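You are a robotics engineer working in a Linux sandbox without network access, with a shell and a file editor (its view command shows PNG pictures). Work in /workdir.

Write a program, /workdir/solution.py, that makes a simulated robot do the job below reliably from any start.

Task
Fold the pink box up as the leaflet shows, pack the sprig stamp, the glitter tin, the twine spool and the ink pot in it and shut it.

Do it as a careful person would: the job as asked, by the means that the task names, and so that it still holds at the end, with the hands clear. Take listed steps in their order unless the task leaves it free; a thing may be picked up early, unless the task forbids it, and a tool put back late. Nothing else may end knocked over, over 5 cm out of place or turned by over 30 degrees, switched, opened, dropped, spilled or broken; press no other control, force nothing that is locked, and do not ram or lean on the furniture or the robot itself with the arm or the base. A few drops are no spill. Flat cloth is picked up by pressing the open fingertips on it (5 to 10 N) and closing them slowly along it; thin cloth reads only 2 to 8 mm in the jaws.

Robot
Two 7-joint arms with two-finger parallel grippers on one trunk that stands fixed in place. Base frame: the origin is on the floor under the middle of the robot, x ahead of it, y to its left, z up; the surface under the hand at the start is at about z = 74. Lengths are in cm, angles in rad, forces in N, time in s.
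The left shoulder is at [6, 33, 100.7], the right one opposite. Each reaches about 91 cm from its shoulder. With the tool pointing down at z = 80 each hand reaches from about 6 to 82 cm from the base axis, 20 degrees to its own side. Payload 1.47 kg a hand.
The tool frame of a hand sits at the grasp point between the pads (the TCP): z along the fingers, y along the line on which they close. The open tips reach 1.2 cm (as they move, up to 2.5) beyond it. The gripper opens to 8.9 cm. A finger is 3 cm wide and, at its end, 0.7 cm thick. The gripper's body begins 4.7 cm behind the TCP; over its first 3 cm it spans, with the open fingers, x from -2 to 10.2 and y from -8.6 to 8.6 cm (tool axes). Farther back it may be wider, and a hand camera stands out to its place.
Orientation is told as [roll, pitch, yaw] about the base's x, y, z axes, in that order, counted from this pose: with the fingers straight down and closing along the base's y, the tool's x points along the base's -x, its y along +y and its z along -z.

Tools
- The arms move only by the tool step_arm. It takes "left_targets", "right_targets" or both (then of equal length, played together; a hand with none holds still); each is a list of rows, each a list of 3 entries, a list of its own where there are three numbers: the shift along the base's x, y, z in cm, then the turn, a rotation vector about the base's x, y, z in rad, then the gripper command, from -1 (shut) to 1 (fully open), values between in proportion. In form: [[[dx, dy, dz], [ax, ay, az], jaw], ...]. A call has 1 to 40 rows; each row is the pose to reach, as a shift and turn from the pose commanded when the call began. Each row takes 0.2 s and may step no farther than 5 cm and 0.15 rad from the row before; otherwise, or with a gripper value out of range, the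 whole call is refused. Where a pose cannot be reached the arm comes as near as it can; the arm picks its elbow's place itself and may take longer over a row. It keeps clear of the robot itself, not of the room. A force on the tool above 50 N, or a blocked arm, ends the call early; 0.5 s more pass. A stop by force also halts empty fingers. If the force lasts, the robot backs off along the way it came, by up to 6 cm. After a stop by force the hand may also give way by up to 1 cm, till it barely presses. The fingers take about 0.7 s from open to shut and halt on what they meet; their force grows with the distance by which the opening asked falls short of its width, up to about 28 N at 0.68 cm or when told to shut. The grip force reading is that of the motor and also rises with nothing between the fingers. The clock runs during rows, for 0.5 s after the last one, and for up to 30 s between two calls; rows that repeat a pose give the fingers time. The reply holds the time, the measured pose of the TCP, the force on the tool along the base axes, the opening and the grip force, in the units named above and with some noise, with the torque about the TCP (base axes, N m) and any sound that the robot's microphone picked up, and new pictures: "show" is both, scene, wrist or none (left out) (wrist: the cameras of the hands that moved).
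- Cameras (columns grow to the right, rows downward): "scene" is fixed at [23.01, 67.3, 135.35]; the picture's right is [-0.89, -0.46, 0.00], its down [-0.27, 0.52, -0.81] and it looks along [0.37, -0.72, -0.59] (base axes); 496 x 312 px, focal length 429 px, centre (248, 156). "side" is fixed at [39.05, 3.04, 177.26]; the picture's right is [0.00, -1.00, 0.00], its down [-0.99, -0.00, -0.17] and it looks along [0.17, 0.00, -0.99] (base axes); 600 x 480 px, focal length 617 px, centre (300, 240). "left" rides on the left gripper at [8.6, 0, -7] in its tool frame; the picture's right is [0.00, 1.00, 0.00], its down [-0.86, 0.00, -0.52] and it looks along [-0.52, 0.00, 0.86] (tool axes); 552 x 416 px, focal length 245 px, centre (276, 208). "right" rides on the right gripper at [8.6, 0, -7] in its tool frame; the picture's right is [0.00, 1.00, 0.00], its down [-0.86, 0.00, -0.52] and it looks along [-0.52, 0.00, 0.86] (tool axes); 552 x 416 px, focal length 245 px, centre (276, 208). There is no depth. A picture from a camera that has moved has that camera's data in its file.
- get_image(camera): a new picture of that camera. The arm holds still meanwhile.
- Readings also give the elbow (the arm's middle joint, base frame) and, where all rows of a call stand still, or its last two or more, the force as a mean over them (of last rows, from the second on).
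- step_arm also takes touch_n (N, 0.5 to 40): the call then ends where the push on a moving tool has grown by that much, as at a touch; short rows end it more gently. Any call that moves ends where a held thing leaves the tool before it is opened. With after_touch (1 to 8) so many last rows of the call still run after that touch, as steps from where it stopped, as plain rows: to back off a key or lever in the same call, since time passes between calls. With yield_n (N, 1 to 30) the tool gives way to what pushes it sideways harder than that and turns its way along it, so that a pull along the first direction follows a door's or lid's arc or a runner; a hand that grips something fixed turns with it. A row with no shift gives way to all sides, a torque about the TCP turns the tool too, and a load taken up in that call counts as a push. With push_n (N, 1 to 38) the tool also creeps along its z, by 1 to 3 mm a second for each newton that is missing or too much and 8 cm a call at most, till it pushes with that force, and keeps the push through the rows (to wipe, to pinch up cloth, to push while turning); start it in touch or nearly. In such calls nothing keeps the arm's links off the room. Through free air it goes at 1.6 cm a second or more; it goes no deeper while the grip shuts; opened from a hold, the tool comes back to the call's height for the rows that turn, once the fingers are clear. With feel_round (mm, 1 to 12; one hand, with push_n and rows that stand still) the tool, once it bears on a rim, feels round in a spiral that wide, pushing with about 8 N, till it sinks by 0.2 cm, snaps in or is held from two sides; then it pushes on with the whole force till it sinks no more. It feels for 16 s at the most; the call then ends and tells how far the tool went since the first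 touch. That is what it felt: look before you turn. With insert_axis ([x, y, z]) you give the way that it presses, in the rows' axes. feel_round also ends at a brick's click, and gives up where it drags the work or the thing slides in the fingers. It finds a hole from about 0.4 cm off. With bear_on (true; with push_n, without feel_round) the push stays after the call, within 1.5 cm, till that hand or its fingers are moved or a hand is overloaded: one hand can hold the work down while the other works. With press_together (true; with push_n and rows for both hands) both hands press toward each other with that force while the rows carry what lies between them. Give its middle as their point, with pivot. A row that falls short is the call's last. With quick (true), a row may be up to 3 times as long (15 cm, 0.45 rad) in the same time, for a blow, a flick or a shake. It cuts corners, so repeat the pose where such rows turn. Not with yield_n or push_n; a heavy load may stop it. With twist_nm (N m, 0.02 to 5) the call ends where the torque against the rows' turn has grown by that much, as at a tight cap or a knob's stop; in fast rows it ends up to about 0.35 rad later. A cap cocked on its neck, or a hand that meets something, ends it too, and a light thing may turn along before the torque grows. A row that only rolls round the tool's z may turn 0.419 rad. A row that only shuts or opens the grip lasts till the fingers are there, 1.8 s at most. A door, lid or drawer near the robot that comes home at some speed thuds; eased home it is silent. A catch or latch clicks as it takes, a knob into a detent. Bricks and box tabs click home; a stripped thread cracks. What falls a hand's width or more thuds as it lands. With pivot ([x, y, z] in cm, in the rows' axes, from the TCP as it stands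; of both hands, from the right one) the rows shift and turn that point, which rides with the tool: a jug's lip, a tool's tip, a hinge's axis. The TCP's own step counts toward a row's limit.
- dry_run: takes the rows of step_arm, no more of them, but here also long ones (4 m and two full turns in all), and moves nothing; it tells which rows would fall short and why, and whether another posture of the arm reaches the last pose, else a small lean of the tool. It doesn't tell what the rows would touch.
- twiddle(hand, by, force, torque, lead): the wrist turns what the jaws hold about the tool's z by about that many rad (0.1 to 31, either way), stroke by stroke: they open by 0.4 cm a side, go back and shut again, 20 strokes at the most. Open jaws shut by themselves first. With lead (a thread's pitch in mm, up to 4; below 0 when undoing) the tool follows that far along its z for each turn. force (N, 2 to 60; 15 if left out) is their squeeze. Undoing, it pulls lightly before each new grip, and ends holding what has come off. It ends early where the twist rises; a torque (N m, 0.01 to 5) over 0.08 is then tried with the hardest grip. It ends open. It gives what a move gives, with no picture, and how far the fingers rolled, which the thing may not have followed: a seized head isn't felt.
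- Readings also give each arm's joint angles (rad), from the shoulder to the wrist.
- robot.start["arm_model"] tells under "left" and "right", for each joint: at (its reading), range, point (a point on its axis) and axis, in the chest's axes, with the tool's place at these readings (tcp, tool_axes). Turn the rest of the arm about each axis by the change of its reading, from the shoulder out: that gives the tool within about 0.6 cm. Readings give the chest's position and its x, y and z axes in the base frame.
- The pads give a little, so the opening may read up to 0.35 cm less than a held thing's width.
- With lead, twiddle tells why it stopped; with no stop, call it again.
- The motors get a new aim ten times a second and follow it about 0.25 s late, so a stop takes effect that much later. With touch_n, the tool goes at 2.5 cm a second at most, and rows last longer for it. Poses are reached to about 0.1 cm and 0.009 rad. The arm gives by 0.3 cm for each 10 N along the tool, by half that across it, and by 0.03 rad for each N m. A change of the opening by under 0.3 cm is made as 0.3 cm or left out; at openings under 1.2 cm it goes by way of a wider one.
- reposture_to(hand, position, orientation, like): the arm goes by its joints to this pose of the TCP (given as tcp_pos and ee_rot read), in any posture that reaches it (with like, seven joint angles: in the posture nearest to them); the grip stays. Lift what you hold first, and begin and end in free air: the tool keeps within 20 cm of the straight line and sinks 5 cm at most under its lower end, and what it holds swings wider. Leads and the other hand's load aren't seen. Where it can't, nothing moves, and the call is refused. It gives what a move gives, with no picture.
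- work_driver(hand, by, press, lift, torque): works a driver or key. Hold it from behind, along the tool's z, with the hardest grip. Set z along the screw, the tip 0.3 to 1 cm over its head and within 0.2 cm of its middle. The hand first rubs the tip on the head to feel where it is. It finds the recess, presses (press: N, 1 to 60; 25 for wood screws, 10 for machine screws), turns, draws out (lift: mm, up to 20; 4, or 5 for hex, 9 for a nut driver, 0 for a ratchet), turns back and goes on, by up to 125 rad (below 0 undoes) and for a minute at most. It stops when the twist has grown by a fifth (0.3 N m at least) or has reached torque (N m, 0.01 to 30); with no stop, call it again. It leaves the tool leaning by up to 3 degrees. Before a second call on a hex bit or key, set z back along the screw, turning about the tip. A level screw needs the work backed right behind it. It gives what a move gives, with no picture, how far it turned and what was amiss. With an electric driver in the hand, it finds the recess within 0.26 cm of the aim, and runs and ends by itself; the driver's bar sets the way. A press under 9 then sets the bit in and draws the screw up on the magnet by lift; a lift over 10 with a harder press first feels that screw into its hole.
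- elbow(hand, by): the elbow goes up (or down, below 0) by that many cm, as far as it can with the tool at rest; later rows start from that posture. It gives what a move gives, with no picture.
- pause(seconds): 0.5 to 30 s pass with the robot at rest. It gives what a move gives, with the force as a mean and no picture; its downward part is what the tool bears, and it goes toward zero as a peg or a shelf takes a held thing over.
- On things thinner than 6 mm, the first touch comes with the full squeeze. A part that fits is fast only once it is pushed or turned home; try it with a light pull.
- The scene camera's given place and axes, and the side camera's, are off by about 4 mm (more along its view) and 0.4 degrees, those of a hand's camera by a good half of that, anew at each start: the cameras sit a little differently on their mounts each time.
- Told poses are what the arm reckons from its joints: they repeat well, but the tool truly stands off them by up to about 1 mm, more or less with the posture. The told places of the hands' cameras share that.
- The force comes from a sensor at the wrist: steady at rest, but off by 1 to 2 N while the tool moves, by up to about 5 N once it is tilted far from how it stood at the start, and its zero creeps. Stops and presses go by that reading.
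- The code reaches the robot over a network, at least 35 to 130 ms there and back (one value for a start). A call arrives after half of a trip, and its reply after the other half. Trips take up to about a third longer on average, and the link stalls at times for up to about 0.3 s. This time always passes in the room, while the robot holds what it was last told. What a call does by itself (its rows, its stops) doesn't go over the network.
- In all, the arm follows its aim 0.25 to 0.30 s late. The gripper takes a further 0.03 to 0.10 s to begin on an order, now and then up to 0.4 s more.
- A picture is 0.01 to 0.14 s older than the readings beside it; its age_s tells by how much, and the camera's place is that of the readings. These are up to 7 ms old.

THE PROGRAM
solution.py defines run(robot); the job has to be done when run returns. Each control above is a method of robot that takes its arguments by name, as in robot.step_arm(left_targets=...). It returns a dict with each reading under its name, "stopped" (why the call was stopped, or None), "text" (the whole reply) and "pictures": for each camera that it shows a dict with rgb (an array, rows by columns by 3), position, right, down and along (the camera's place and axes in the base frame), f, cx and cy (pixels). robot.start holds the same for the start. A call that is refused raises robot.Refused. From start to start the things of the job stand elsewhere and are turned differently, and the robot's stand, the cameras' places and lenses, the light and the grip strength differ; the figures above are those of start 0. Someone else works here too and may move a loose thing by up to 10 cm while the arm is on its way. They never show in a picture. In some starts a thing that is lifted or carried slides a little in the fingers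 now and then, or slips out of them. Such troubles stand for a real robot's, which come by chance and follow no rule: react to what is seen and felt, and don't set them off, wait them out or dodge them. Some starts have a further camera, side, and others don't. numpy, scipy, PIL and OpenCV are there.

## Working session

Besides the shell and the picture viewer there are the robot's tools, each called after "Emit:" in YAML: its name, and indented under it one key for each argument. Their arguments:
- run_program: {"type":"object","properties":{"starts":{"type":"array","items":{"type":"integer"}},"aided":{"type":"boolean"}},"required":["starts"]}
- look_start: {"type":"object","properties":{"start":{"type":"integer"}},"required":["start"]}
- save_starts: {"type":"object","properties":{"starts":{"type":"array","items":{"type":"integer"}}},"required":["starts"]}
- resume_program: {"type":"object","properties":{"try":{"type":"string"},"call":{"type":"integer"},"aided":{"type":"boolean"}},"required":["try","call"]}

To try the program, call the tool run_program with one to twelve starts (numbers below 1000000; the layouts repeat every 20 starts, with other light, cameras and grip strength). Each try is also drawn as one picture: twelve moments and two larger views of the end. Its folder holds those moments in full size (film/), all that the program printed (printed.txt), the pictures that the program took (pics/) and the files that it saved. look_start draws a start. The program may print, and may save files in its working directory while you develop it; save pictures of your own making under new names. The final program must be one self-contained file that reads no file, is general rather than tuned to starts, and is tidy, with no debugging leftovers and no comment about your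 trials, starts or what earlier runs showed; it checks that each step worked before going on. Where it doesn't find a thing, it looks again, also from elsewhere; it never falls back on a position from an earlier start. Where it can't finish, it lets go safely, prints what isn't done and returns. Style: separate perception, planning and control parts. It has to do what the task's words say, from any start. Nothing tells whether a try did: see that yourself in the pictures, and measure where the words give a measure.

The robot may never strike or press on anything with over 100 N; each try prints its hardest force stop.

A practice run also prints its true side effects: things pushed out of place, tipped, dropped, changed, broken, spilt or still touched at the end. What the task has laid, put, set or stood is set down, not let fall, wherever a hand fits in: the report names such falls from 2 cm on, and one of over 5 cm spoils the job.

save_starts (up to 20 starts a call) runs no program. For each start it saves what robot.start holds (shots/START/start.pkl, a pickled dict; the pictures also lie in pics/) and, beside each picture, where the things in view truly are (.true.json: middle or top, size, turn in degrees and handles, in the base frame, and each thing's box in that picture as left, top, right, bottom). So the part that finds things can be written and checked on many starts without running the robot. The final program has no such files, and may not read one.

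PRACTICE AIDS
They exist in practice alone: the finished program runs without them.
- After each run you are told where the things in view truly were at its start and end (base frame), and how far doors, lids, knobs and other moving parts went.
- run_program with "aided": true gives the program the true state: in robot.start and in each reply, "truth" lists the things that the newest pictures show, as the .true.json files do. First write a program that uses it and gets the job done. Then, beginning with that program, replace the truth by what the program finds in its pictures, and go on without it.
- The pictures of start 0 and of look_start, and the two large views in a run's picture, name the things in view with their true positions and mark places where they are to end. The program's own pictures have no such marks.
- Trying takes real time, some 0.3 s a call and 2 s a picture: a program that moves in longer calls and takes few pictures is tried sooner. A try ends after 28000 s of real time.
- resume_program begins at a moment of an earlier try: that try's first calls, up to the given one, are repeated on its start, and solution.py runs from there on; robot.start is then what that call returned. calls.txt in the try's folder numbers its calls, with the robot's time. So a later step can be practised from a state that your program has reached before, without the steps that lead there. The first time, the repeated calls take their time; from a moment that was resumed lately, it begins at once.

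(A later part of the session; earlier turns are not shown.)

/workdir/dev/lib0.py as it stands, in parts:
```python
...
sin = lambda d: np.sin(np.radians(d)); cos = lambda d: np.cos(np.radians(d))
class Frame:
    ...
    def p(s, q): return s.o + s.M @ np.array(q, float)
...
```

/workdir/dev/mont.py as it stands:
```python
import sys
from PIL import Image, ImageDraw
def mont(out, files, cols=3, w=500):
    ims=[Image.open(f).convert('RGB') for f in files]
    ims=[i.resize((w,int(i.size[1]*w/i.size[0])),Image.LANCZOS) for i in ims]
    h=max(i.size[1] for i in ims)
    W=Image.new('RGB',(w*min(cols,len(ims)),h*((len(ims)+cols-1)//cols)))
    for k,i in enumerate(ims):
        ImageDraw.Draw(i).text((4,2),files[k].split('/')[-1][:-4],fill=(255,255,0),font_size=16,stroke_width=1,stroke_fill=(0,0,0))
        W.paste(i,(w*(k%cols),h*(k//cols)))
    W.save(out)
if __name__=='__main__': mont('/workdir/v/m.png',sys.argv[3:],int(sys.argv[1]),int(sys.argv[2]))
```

View /workdir/v/m.png

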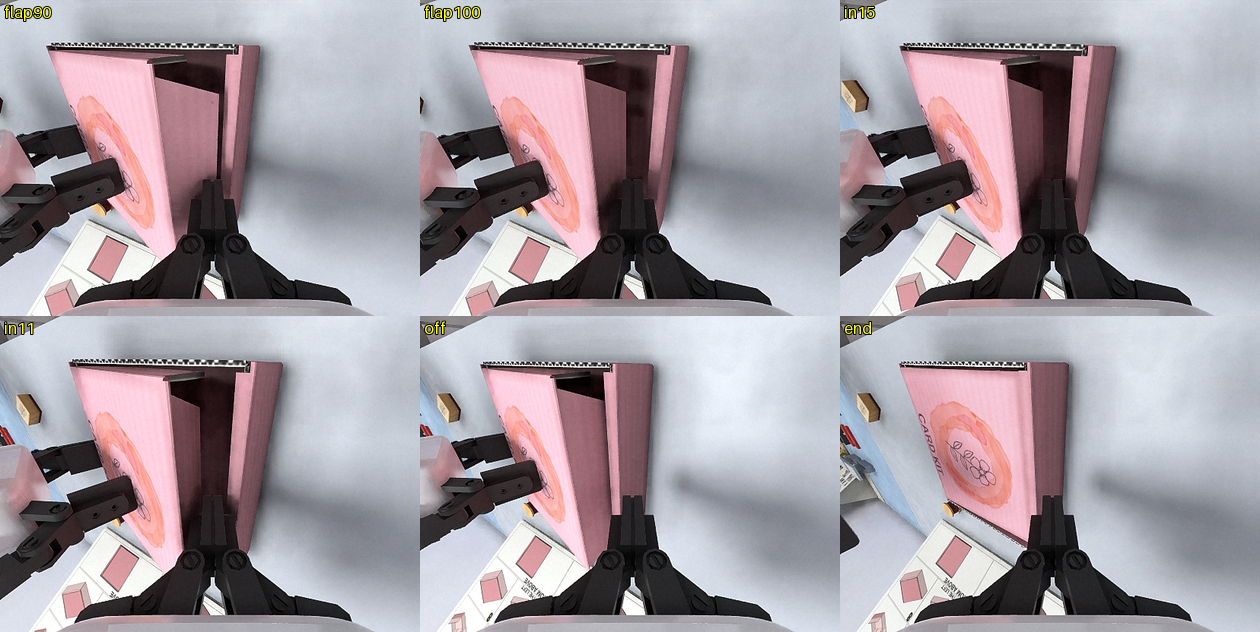

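```bash
cd /workdir && cat dev/top.py dev/geo.py dev/kin.py | head -120; python3 - <<'E'
import pickle,json,numpy as np,glob
for s in range(20):
    st=pickle.load(open(f'shots/{s}/start.pkl','rb'))
    T={}
    for f in glob.glob(f'shots/{s}/pics/*.true.json'):
        d=json.load(open(f))
        for t in d['things']: T[t['name']]=t
    b=T['pink box']
    print(s,list(st['pictures']),b['centre'],b['size'],b['yaw'],'|',' '.join(f"{k[:3]}{T[k]['centre'][:2]}" for k in ('sprig stamp','glitter tin','twine spool','ink pot','box leaflet') if k in T), T.get('box leaflet',{}).get('yaw'), [k for k in T if not k.startswith('pink') and k not in ('sprig stamp','glitter tin','twine spool','ink pot','box leaflet')])
E
```

```text
import json,glob,numpy as np,pickle,cv2,sys
from PIL import Image,ImageDraw
ims=[]
for s in map(int,sys.argv[1:]):
    S=pickle.load(open(f'shots/{s}/start.pkl','rb')); k=3.6
    Y,X=np.meshgrid(np.arange(55,-55,-1/k),np.arange(105,15,-1/k))
    acc=np.zeros(X.shape+(3,)); got=np.zeros(X.shape,bool)
    for c in ('left','right','side','scene'):
        if c not in S['pictures']: continue
        p=S['pictures'][c]; P=np.stack([X,Y,X*0+74.1],-1)-p['position']; d=P@p['along']
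        x=(p['cx']-.5+p['f']*(P@p['right'])/d); y=(p['cy']-.5+p['f']*(P@p['down'])/d); h,w=p['rgb'].shape[:2]
        ok=(d>0)&(x>0)&(x<w-1)&(y>0)&(y<(h-1 if c in('side','scene') else 225))&~got
        if c=='left': ok&=Y>0
        im=cv2.remap(np.asarray(p['rgb'],np.uint8),x.astype('f4'),y.astype('f4'),cv2.INTER_LINEAR)
        acc[ok]=im[ok]; got|=ok
    im=Image.fromarray(acc.astype('u1')); d=ImageDraw.Draw(im); d.text((2,2),str(s),fill=(255,255,0),font_size=18)
    for x in range(20,105,10):
        for y in range(-50,51,10): d.ellipse([(55-y)*k-1,(105-x)*k-1,(55-y)*k+1,(105-x)*k+1],fill=(0,0,255))
    ims.append(np.array(im))
while len(ims)%4: ims.append(ims[0]*0)
Image.fromarray(np.vstack([np.hstack(ims[i:i+4]) for i in range(0,len(ims),4)])).save('v/m.png')
import json,glob,numpy as np,pickle,cv2
from PIL import Image,ImageDraw
np.set_printoptions(precision=2,suppress=True)
acc={}
for s in range(20):
    T={}
    for f in glob.glob(f'shots/{s}/pics/*.true.json'):
        for t in json.load(open(f))['things']: T[t['name']]=t
    c=np.array(T['pink box']['centre'][:2]); 
    far=[t for n,t in T.items() if n in('pink box lid','pink box lid flap','pink box inner wall','pink box wall top','pink box back wall','pink box front wall')]
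    num=sum((np.array(t['pivot'][:2])-c)*((np.array(t['pivot'][:2])-c)@[-np.sin(np.radians(T['pink box']['yaw'])),np.cos(np.radians(T['pink box']['yaw']))]) for t in far)
    ey=num/np.linalg.norm(num); ex=np.array([ey[1],-ey[0]])
    if s==1: C1,EX,EY=c,ex,ey
    for n,t in T.items():
        if 'pivot' in t:
            acc.setdefault(n,[]).append([(np.array(t[k][:2])-c)@e for k in('pivot','centre') for e in(ex,ey)])
for n,v in sorted(acc.items()): print(n,len(v),np.mean(v,0))
def rect(p,c,ex,ey,u0,u1,v0,v1,s,z=74.25):
    V,U=np.meshgrid(np.arange(v0,v1,1/s),np.arange(u0,u1,1/s))
    P=np.stack([c[0]+U*ex[0]+V*ey[0],c[1]+U*ex[1]+V*ey[1],U*0+z],-1)-p['position']
    d=P@p['along']
    return cv2.remap(np.asarray(p['rgb'],np.uint8),(p['cx']-.5+p['f']*(P@p['right'])/d).astype('f4'),(p['cy']-.5+p['f']*(P@p['down'])/d).astype('f4'),cv2.INTER_CUBIC)
s=30
a=rect(pickle.load(open('runs/002_start1/a1.pkl','rb'))[0],C1,EX,EY,-15,15,-20,11,s)
b=rect(pickle.load(open('runs/002_start1/a3.pkl','rb'))[0],C1,EX,EY,-15,15,11,33,s)
im=Image.fromarray(np.hstack([a,b])); d=ImageDraw.Draw(im)
for v in range(-20,33):
    for u in range(-15,15):
        x,y=(v+20)*s,(u+15)*s; r=2 if (u%5==0 and v%5==0) else 0.6; d.ellipse([x-r,y-r,x+r,y+r],fill=(0,0,255))
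    if v%5==0: d.text(((v+20)*s+3,2),str(v),fill=(0,0,255),font_size=16)
for u in range(-15,15,5): d.text((2,(u+15)*s),str(u),fill=(0,0,255),font_size=16)
im.save('v/m.png')
import pickle,numpy as np,json,glob
from scipy.spatial.transform import Rotation as Rot
np.set_printoptions(precision=3,suppress=True,linewidth=160)
M=pickle.load(open('/workdir/shots/1/start.pkl','rb'))['arm_model']
def fk(h,q):
    m=M[h]; R=np.eye(3); t=np.zeros(3); P=[];Z=[]
    for p,a,q0,qi in zip(m['point'],m['axis'],m['at'],q):
        p=R@p+t; a=R@a; a/=np.linalg.norm(a); P.append(p); Z.append(a)
        r=Rot.from_rotvec(a*(qi-q0)).as_matrix(); R=r@R; t=r@(t-p)+p
    tcp=R@m['tcp']+t; P=np.array(P);Z=np.array(Z)
    J=np.vstack([np.cross(Z,tcp-P).T,Z.T])
    return tcp+[0,0,100.7],R@np.array(m['tool_axes']).T,J,P+[0,0,100.7]
if __name__=='__main__':
    Aa=[];B=[];E=[]
    for fn in glob.glob('/workdir/runs/*/log.jsonl'):
        for ln in open(fn):
            d=json.loads(ln); p,R,J,_=fk(d['h'],d['q']); E.append(p-d['p'])
            if np.linalg.norm(d['f'])<3: continue
            tau=J.T@np.r_[d['f'],np.array(d['m'])*100]
            e=np.r_[np.array(d['p'])-d['cp'],Rot.from_matrix(np.array(d['r'])@np.array(d['cr']).T).as_rotvec()]
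            W=np.array([1,1,1,20,20,20])
            Aa.append(J*tau*W[:,None]);B.append(e*W)
    print('fk err',np.mean(E,0),np.std(E,0),len(Aa))
    from scipy.optimize import nnls
    x,_=nnls(np.vstack(Aa),np.hstack(B)); print('Nm/rad',1/(x+1e-12)/100)
    print('res',(np.vstack(Aa)@x-np.hstack(B)).reshape(-1,6).std(0),np.array(B).std(0))
    for h in M: print(h,fk(h,np.zeros(7))[:2],fk(h,np.zeros(7))[3])
0 ['scene', 'right', 'left', 'side'] [54.3, -2.1, 74.1] [17.3, 16.3, 0.3] 157.0 | spr[63.8, -23.6] gli[68.3, 29.3] twi[73.9, -31.1] ink[59.1, 29.6] None []
1 ['scene', 'right', 'left', 'side'] [50.2, 6.5, 74.1] [17.3, 16.3, 0.3] 174.0 | spr[46.7, -33.4] gli[70.8, 35.1] twi[65.7, -11.8] ink[83.6, 27.0] None []
2 ['scene', 'right', 'left', 'side'] [45.3, 9.8, 74.1] [17.3, 16.3, 0.3] -165.0 | spr[57.6, -39.5] gli[73.2, 34.6] twi[66.6, -26.3] ink[49.7, 40.0] None []
3 ['scene', 'right', 'left', 'side'] [48.9, 0.7, 74.1] [17.3, 16.3, 0.3] 9.0 | spr[74.0, -37.1] gli[68.0, 3.6] twi[54.7, -28.9] ink[71.4, 31.8] None []
4 ['scene', 'right', 'left', 'side'] [46.2, 12.5, 74.1] [17.3, 16.3, 0.3] 180.0 | spr[50.7, -25.9] gli[54.2, 34.6] twi[60.2, -28.7] ink[51.9, 42.0] None []
5 ['scene', 'right', 'left', 'side'] [51.8, 15.5, 74.1] [17.3, 16.3, 0.3] -179.0 | spr[55.8, -28.5] gli[77.4, 23.5] twi[73.5, -31.7] ink[59.2, 40.3] None []
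6 ['scene', 'right', 'left', 'side'] [43.4, 7.6, 74.1] [17.3, 16.3, 0.3] 167.0 | spr[51.2, -28.5] gli[33.1, 27.0] twi[58.2, -26.9] ink[66.3, 33.3] None []
7 ['scene', 'right', 'left', 'side'] [39.0, -2.5, 74.1] [17.3, 16.3, 0.3] 173.0 | spr[56.5, 0.8] gli[60.8, 34.0] twi[52.6, -20.1] ink[45.7, 31.7] None []
8 ['scene', 'right', 'left', 'side'] [46.4, 11.1, 74.1] [17.3, 16.3, 0.3] 143.0 | spr[60.8, -29.8] gli[74.5, 34.5] twi[45.4, -23.0] ink[60.5, 29.6] None []
9 ['scene', 'right', 'left', 'side'] [41.5, 0.2, 74.1] [17.3, 16.3, 0.3] -19.0 | spr[55.9, -16.9] gli[78.2, 25.5] twi[34.7, -27.8] ink[57.9, 34.9] None []
10 ['scene', 'right', 'left', 'side'] [56.8, 12.9, 74.1] [17.3, 16.3, 0.3] -177.0 | spr[67.4, -38.0] gli[60.8, 41.2] twi[68.7, -28.4] ink[93.1, 31.7] None []
11 ['scene', 'right', 'left', 'side'] [52.7, 14.3, 74.1] [17.3, 16.3, 0.3] -164.0 | spr[50.0, -22.8] gli[67.6, 40.5] twi[59.0, -23.0] ink[69.3, 21.2] None []
12 ['scene', 'right', 'left', 'side'] [41.0, 4.2, 74.1] [17.3, 16.3, 0.3] -175.0 | spr[56.5, -31.7] gli[38.3, 29.3] twi[70.1, -28.7] ink[63.0, 28.6] None []
13 ['scene', 'right', 'left', 'side'] [59.0, 4.8, 74.1] [17.3, 16.3, 0.3] 144.0 | spr[65.7, -34.3] gli[80.9, 36.6] twi[77.8, -20.0] ink[54.8, 32.2] None []
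14 ['scene', 'right', 'left', 'side'] [39.6, 3.2, 74.1] [17.3, 16.3, 0.3] 167.0 | spr[57.0, -10.3] gli[49.1, 38.8] twi[49.8, -32.1] ink[70.4, 30.8] None []
15 ['scene', 'right', 'left', 'side'] [43.3, -9.5, 74.1] [17.3, 16.3, 0.3] -15.0 | spr[73.8, -35.5] gli[65.5, 24.0] twi[40.3, -34.8] ink[34.9, 27.0] None []
16 ['scene', 'right', 'left', 'side'] [51.3, 2.7, 74.1] [17.3, 16.3, 0.3] -151.0 | spr[53.0, -34.4] gli[62.7, 27.7] twi[82.8, -28.2] ink[56.0, 34.1] None []
17 ['scene', 'right', 'left', 'side'] [44.1, 12.4, 74.1] [17.3, 16.3, 0.3] -176.0 | spr[42.3, -30.4] gli[69.9, 36.5] twi[63.1, -19.6] ink[54.5, 39.3] None []
18 ['scene', 'right', 'left', 'side'] [56.9, 2.7, 74.1] [17.3, 16.3, 0.3] -1.0 | spr[51.1, -21.6] gli[64.2, 42.8] twi[60.4, -42.9] ink[72.1, 37.4] None []
19 ['scene', 'right', 'left', 'side'] [44.8, 11.2, 74.1] [17.3, 16.3, 0.3] 145.0 | spr[49.5, -13.6] gli[68.2, 31.0] twi[52.0, -34.6] ink[55.8, 35.9] None []
```

```bash
cd /workdir && python3 dev/mont.py 5 380 $(for i in $(seq 0 19); do echo shots/$i/pics/000_scene.png; done)
```

```text
(no output)
```

View /workdir/v/m.png

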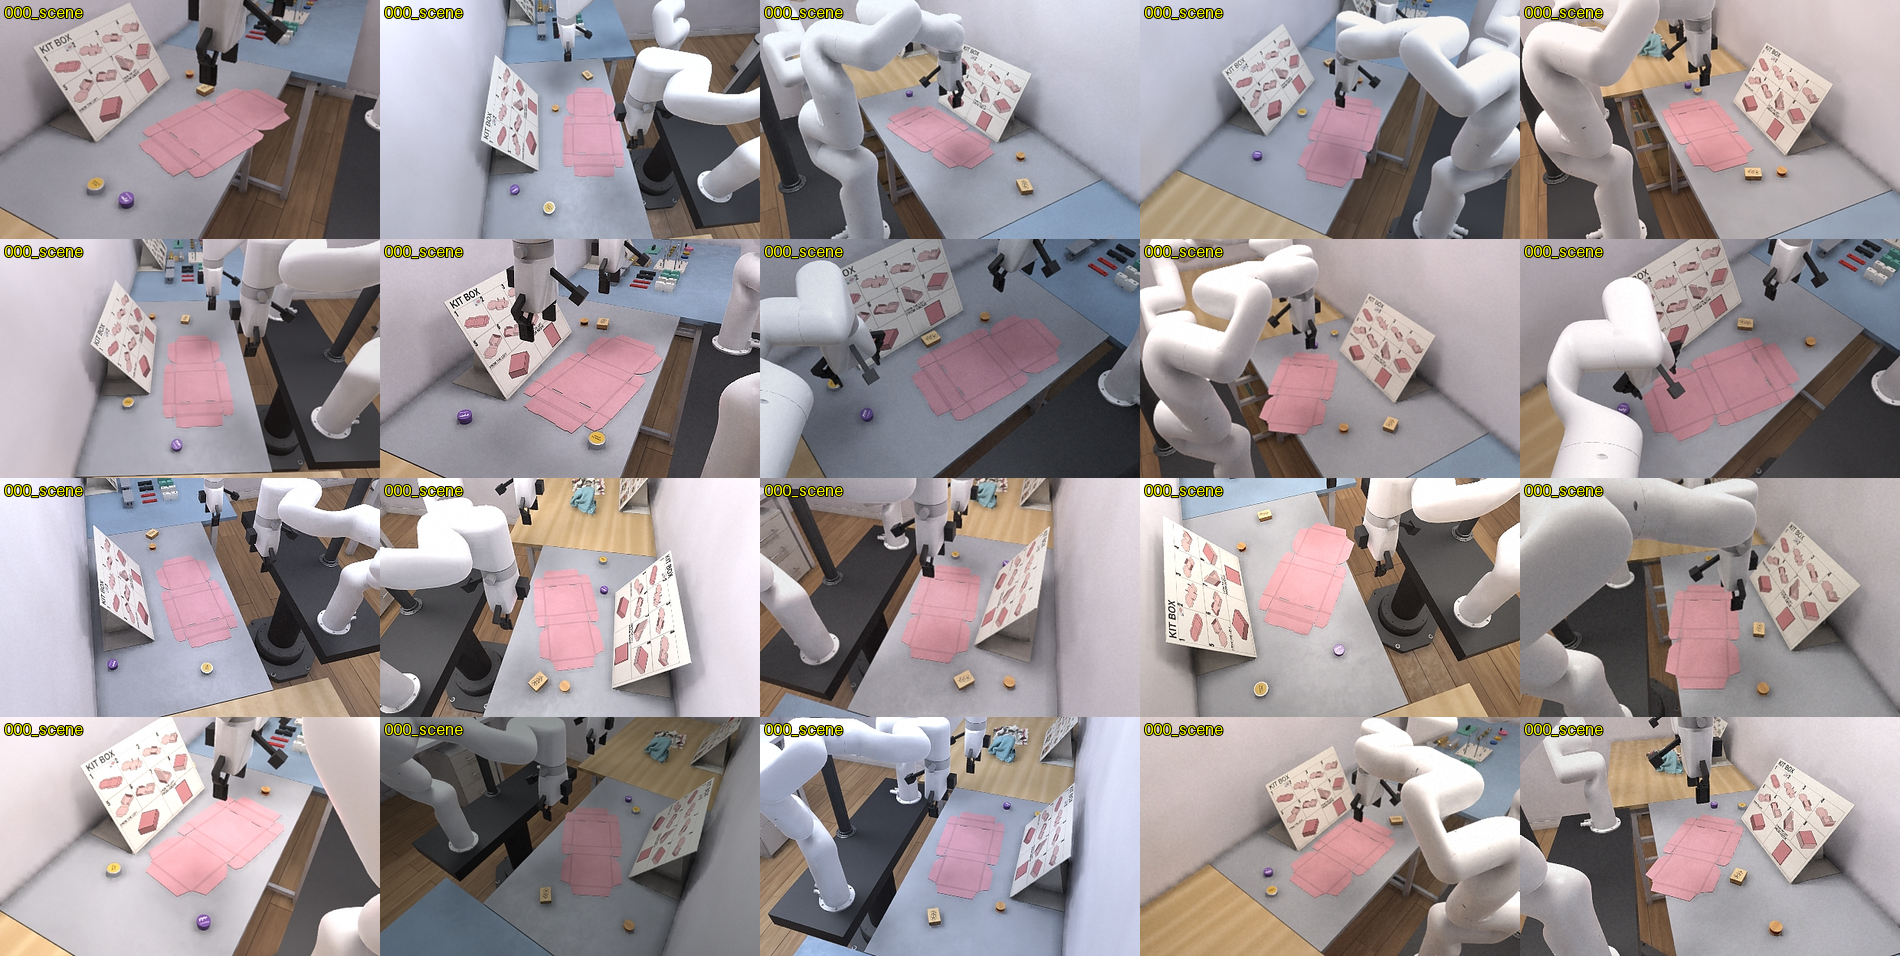

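```bash
cd /workdir && python3 dev/top.py $(seq 0 19)
```

```text
(no output)
```

View /workdir/v/m.png

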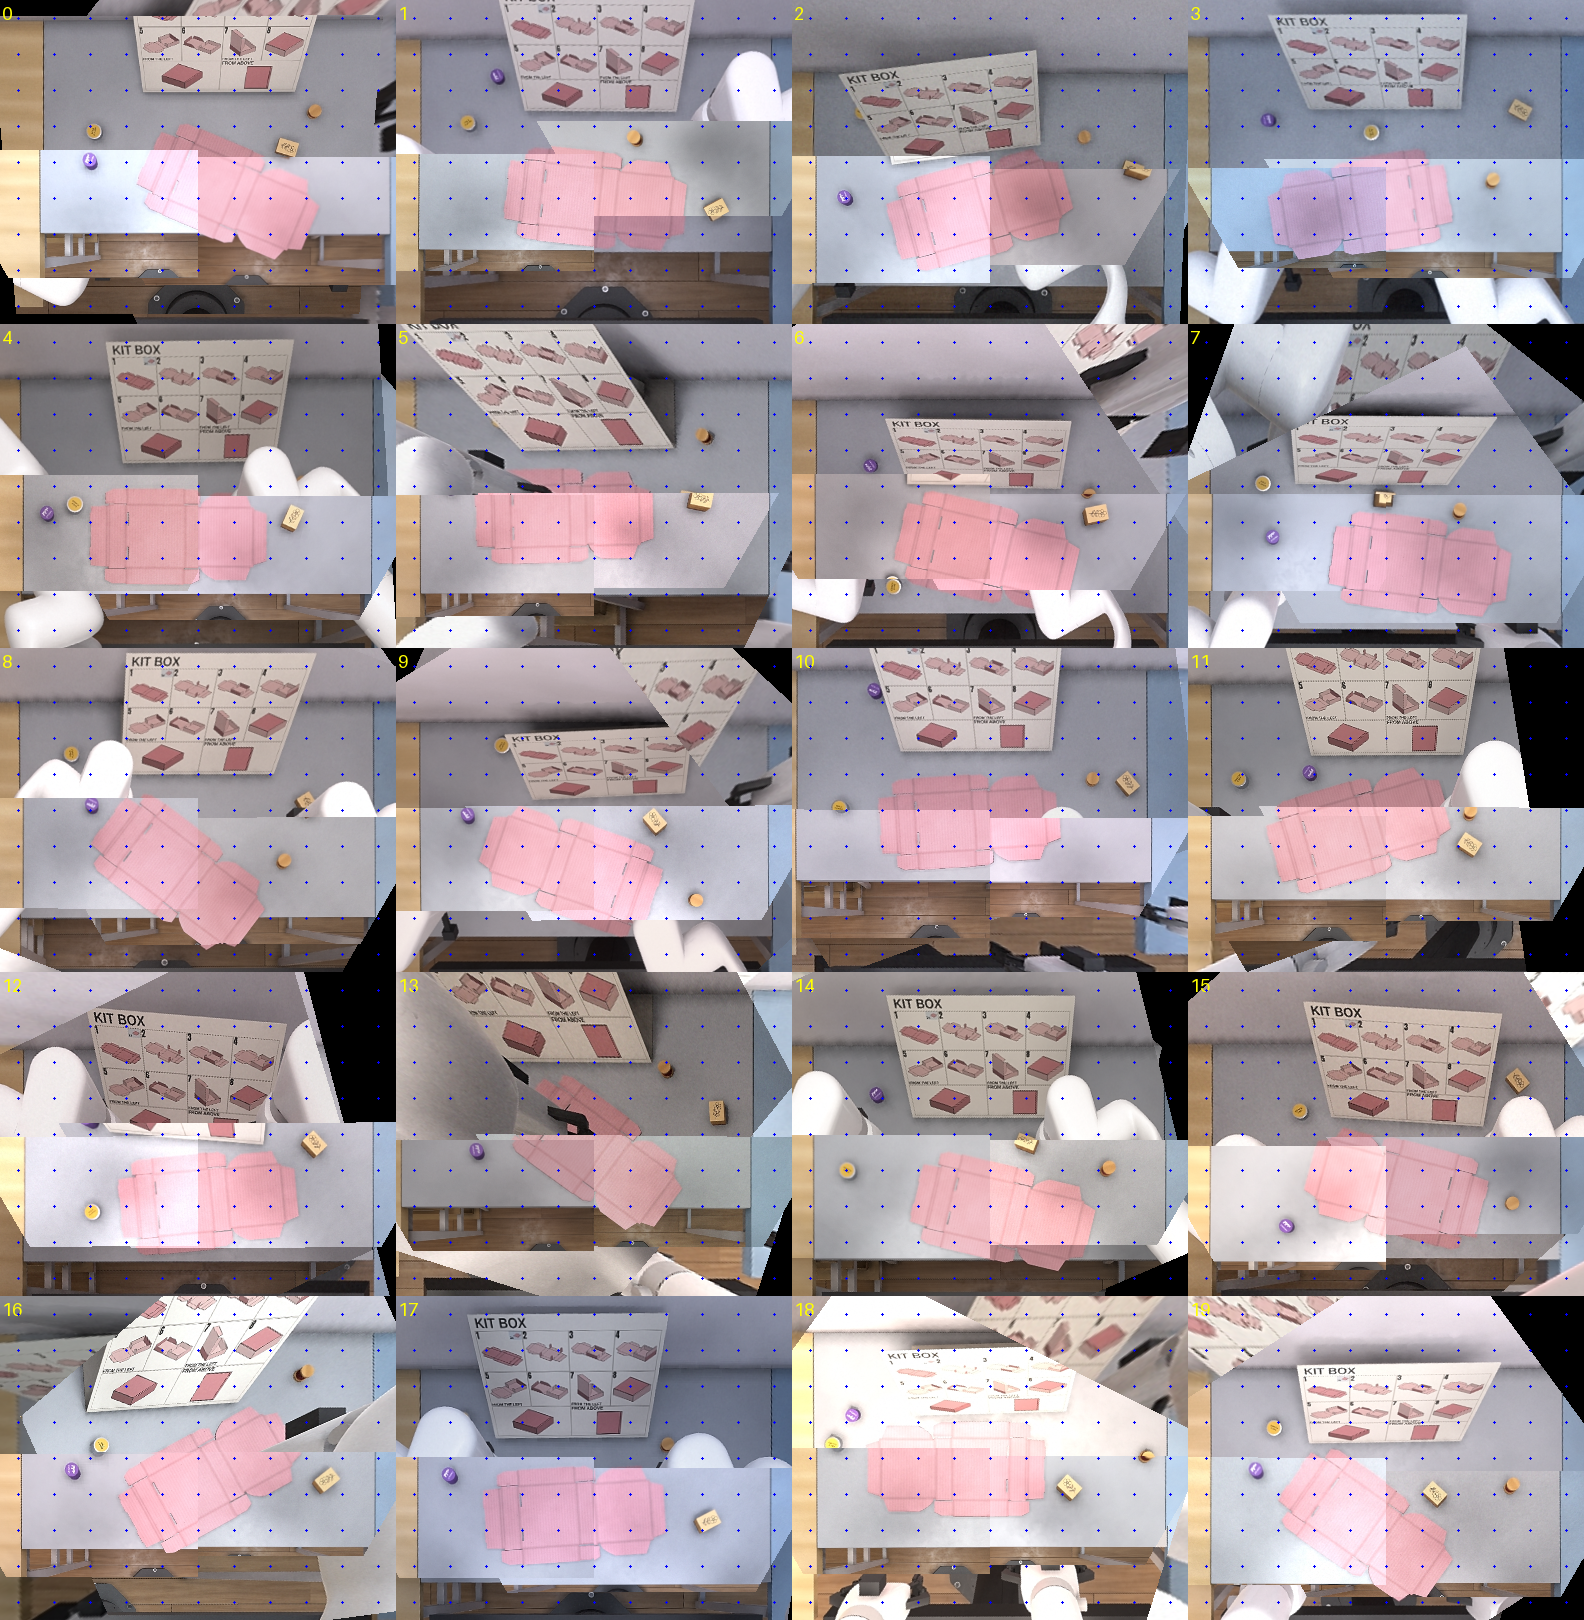

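```bash
cd /workdir
python3 - <<'E'
import pickle,numpy as np
for s in range(20):
    st=pickle.load(open(f'shots/{s}/start.pkl','rb'))
    print(s,st['left_tcp_pos'],st['left_ee_rot'],st['right_tcp_pos'],[ (c,round(p['f']),p['rgb'].shape[:2]) for c,p in st['pictures'].items() if c in('left','right')])
print(st['pictures']['left'].keys()); print(st['text'][:100])
E
python3 dev/mont.py 5 380 $(for i in 0 2 3 5 6 9 10 12 17 18; do echo shots/$i/pics/000_left.png shots/$i/pics/000_right.png; done)
```

```text
0 [42.87, 17.44, 107.92] [0.0, 0.0, 0.001] [41.09, -21.17, 108.16] [('right', 245, (416, 552)), ('left', 245, (416, 552))]
1 [44.4, 23.16, 104.38] [0.0, 0.0, 0.001] [58.69, -25.45, 97.59] [('right', 245, (416, 552)), ('left', 245, (416, 552))]
2 [41.52, 20.52, 108.07] [0.002, 0.0, 0.002] [45.1, -10.25, 97.97] [('right', 245, (416, 552)), ('left', 245, (416, 552))]
3 [44.35, 13.26, 99.31] [0.0, 0.0, 0.002] [42.61, -18.09, 105.28] [('right', 245, (416, 552)), ('left', 245, (416, 552))]
4 [45.32, 35.33, 104.26] [0.0, 0.0, 0.0] [37.88, -9.91, 107.01] [('right', 245, (416, 552)), ('left', 245, (416, 552))]
5 [38.72, 25.42, 106.08] [0.0, 0.0, 0.003] [45.26, -9.61, 97.62] [('right', 245, (416, 552)), ('left', 245, (416, 552))]
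6 [48.46, 24.25, 100.79] [0.0, 0.0, 0.0] [44.64, -12.21, 97.76] [('right', 245, (416, 552)), ('left', 245, (416, 552))]
7 [44.43, 29.64, 98.32] [0.0, 0.0, 0.002] [37.43, -11.44, 108.14] [('right', 245, (416, 552)), ('left', 245, (416, 552))]
8 [46.89, 25.46, 102.44] [0.0, 0.0, 0.0] [37.96, -9.62, 107.82] [('right', 245, (416, 552)), ('left', 245, (416, 552))]
9 [46.01, 27.24, 100.28] [-0.002, -0.002, 0.002] [43.91, -14.61, 103.87] [('right', 245, (416, 552)), ('left', 245, (416, 552))]
10 [39.54, 24.1, 108.16] [0.002, 0.0, -0.001] [44.14, -13.93, 98.65] [('right', 245, (416, 552)), ('left', 245, (416, 552))]
11 [38.72, 25.31, 107.05] [0.0, 0.0, 0.0] [43.91, -14.66, 103.53] [('right', 245, (416, 552)), ('left', 245, (416, 552))]
12 [43.23, 16.45, 102.36] [-0.002, 0.0, 0.005] [43.43, -16.02, 107.15] [('right', 245, (416, 552)), ('left', 245, (416, 552))]
13 [41.91, 19.6, 102.53] [0.0, 0.0, 0.002] [43.33, -16.17, 102.74] [('right', 245, (416, 552)), ('left', 245, (416, 552))]
14 [40.64, 22.15, 106.44] [0.002, -0.002, 0.0] [43.13, -16.96, 100.92] [('right', 245, (416, 552)), ('left', 245, (416, 552))]
15 [37.32, 11.77, 106.84] [0.003, 0.0, -0.002] [45.75, -26.39, 98.29] [('right', 245, (416, 552)), ('left', 245, (416, 552))]
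16 [42.09, 19.18, 106.56] [0.0, 0.0, 0.0] [46.56, -16.59, 100.58] [('right', 245, (416, 552)), ('left', 245, (416, 552))]
17 [41.51, 20.46, 105.95] [0.0, 0.0, 0.0] [37.81, -10.11, 106.88] [('right', 245, (416, 552)), ('left', 245, (416, 552))]
18 [43.08, 16.93, 107.53] [0.0, 0.0, 0.0] [44.55, -12.53, 102.18] [('right', 245, (416, 552)), ('left', 245, (416, 552))]
19 [39.92, 23.33, 108.01] [0.002, 0.0, -0.002] [36.68, -13.57, 107.63] [('right', 245, (416, 552)), ('left', 245, (416, 552))]
dict_keys(['position', 'right', 'down', 'along', 'f', 'cx', 'cy', 'age_s', 'rgb'])
time_s: 0.0
left_tcp_pos: [39.92, 23.33, 108.01]
left_ee_rot: [0.002, 0.0, -0.002]
left_wrist_force:
```

View /workdir/v/m.png

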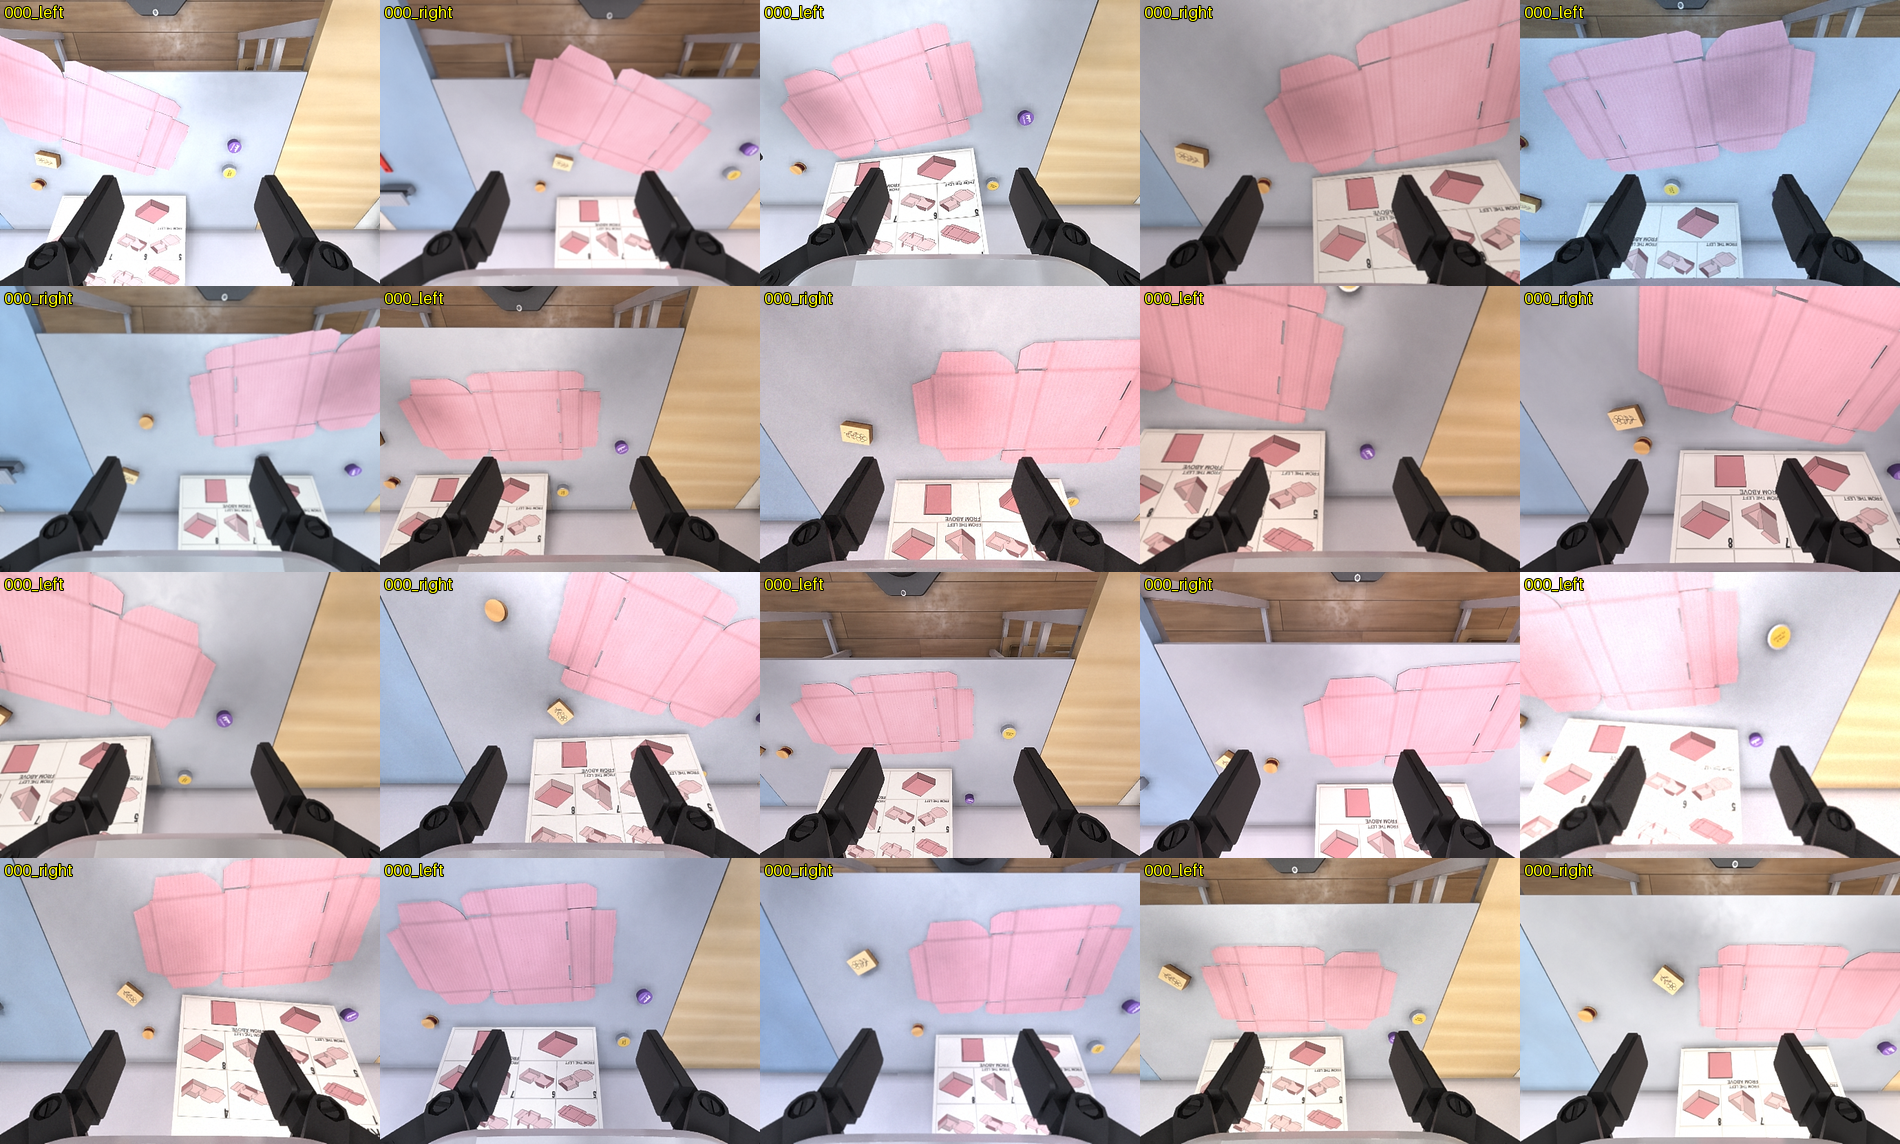

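```bash
cd /workdir && python3 - <<'E'
import pickle,numpy as np,cv2
from PIL import Image
ims=[]
for s,c in [(0,'left'),(2,'left'),(3,'left'),(3,'right'),(6,'left'),(12,'left'),(10,'right'),(17,'left'),(18,'left'),(18,'side'),(17,'scene'),(9,'right')]:
    p=pickle.load(open(f'shots/{s}/start.pkl','rb'))['pictures'][c]
    x=cv2.GaussianBlur(np.asarray(p['rgb'],np.float32),(0,0),0.8)+8
    m=np.log(x[...,0]*x[...,2]/x[...,1]**2)
    g=np.clip((m+0.1)/0.6,0,1)*255
    ims.append(cv2.resize(cv2.applyColorMap(g.astype('u1'),cv2.COLORMAP_TURBO)[...,::-1],(460,346)))
Image.fromarray(np.vstack([np.hstack(ims[i:i+4]) for i in range(0,12,4)])).save('v/m.png')
E
```

```text
(no output)
```

View /workdir/v/m.png

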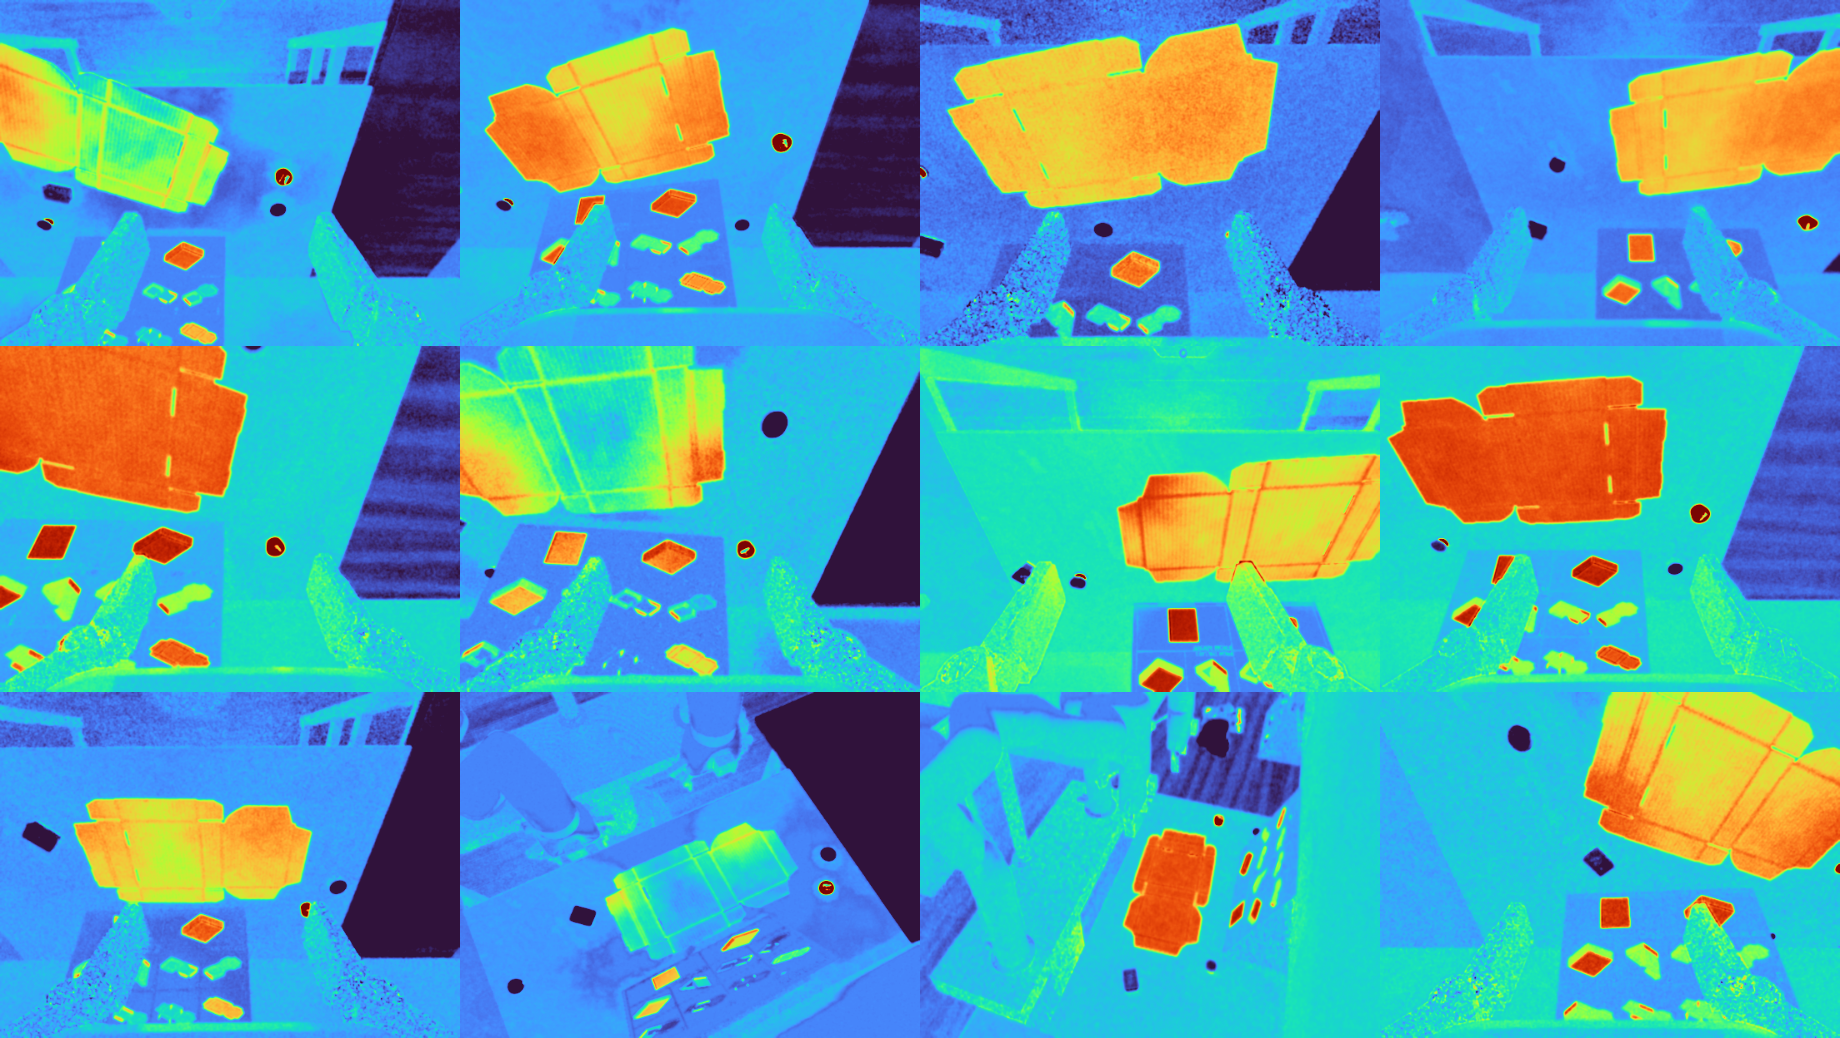

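```bash
cd /workdir && python3 dev/geo.py >/dev/null && cp v/m.png v/blank.png && python3 - <<'E'
import pickle,numpy as np,cv2
from PIL import Image,ImageDraw
from scipy.optimize import minimize
def rect(p,x0,y0,yaw,lean,k=12):
    H,A=np.meshgrid(np.arange(38,-3,-1/k),np.arange(23,-23,-1/k),indexing='ij')
    c,s=np.cos(np.radians(yaw)),np.sin(np.radians(yaw)); d=H*np.sin(np.radians(lean))
    P=np.stack([x0+d*c-A*s,y0+d*s+A*c,74+H*np.cos(np.radians(lean))],-1)-p['position']; z=P@p['along']
    return cv2.remap(np.asarray(p['rgb'],np.uint8),(p['cx']-.5+p['f']*(P@p['right'])/z).astype('f4'),(p['cy']-.5+p['f']*(P@p['down'])/z).astype('f4'),cv2.INTER_LINEAR)
def mag(x): x=x.astype('f4')+8; return cv2.GaussianBlur(np.clip(np.log(x[...,0]*x[...,2]/x[...,1]**2),0,0.5),(0,0),2)
out=[]
for s,x0,y0 in ((4,67,-1),(17,65.5,2),(1,74.2,-1.4)):
    S=pickle.load(open(f'shots/{s}/start.pkl','rb'))['pictures']
    def cost(q):
        a=[mag(rect(S[c],q[0],y0,q[1],q[2],5))[:-20] for c in ('side','scene')]
        return -np.corrcoef(a[0].ravel(),a[1].ravel())[0,1]
    r=minimize(cost,[x0,0,33],method='Powell'); print(s,r.x,r.fun)
    im=Image.fromarray(rect(S['side'],r.x[0],y0,r.x[1],r.x[2])); d=ImageDraw.Draw(im)
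    for a in range(-20,21,5):
        for h in range(0,36,5): x,y=(23-a)*12,(38-h)*12; d.ellipse([x-2,y-2,x+2,y+2],fill=(0,0,255))
    out.append(np.array(im))
Image.fromarray(np.hstack(out)).save('v/m.png')
E
```

```text
4 [67.39789139  0.9116718  29.64174189] -0.9499646341510055
17 [65.73332517 -0.46736164 30.91446412] -0.8403128837821395
1 [75.19754157 -1.52642836 29.95194255] -0.9210603893330355
```

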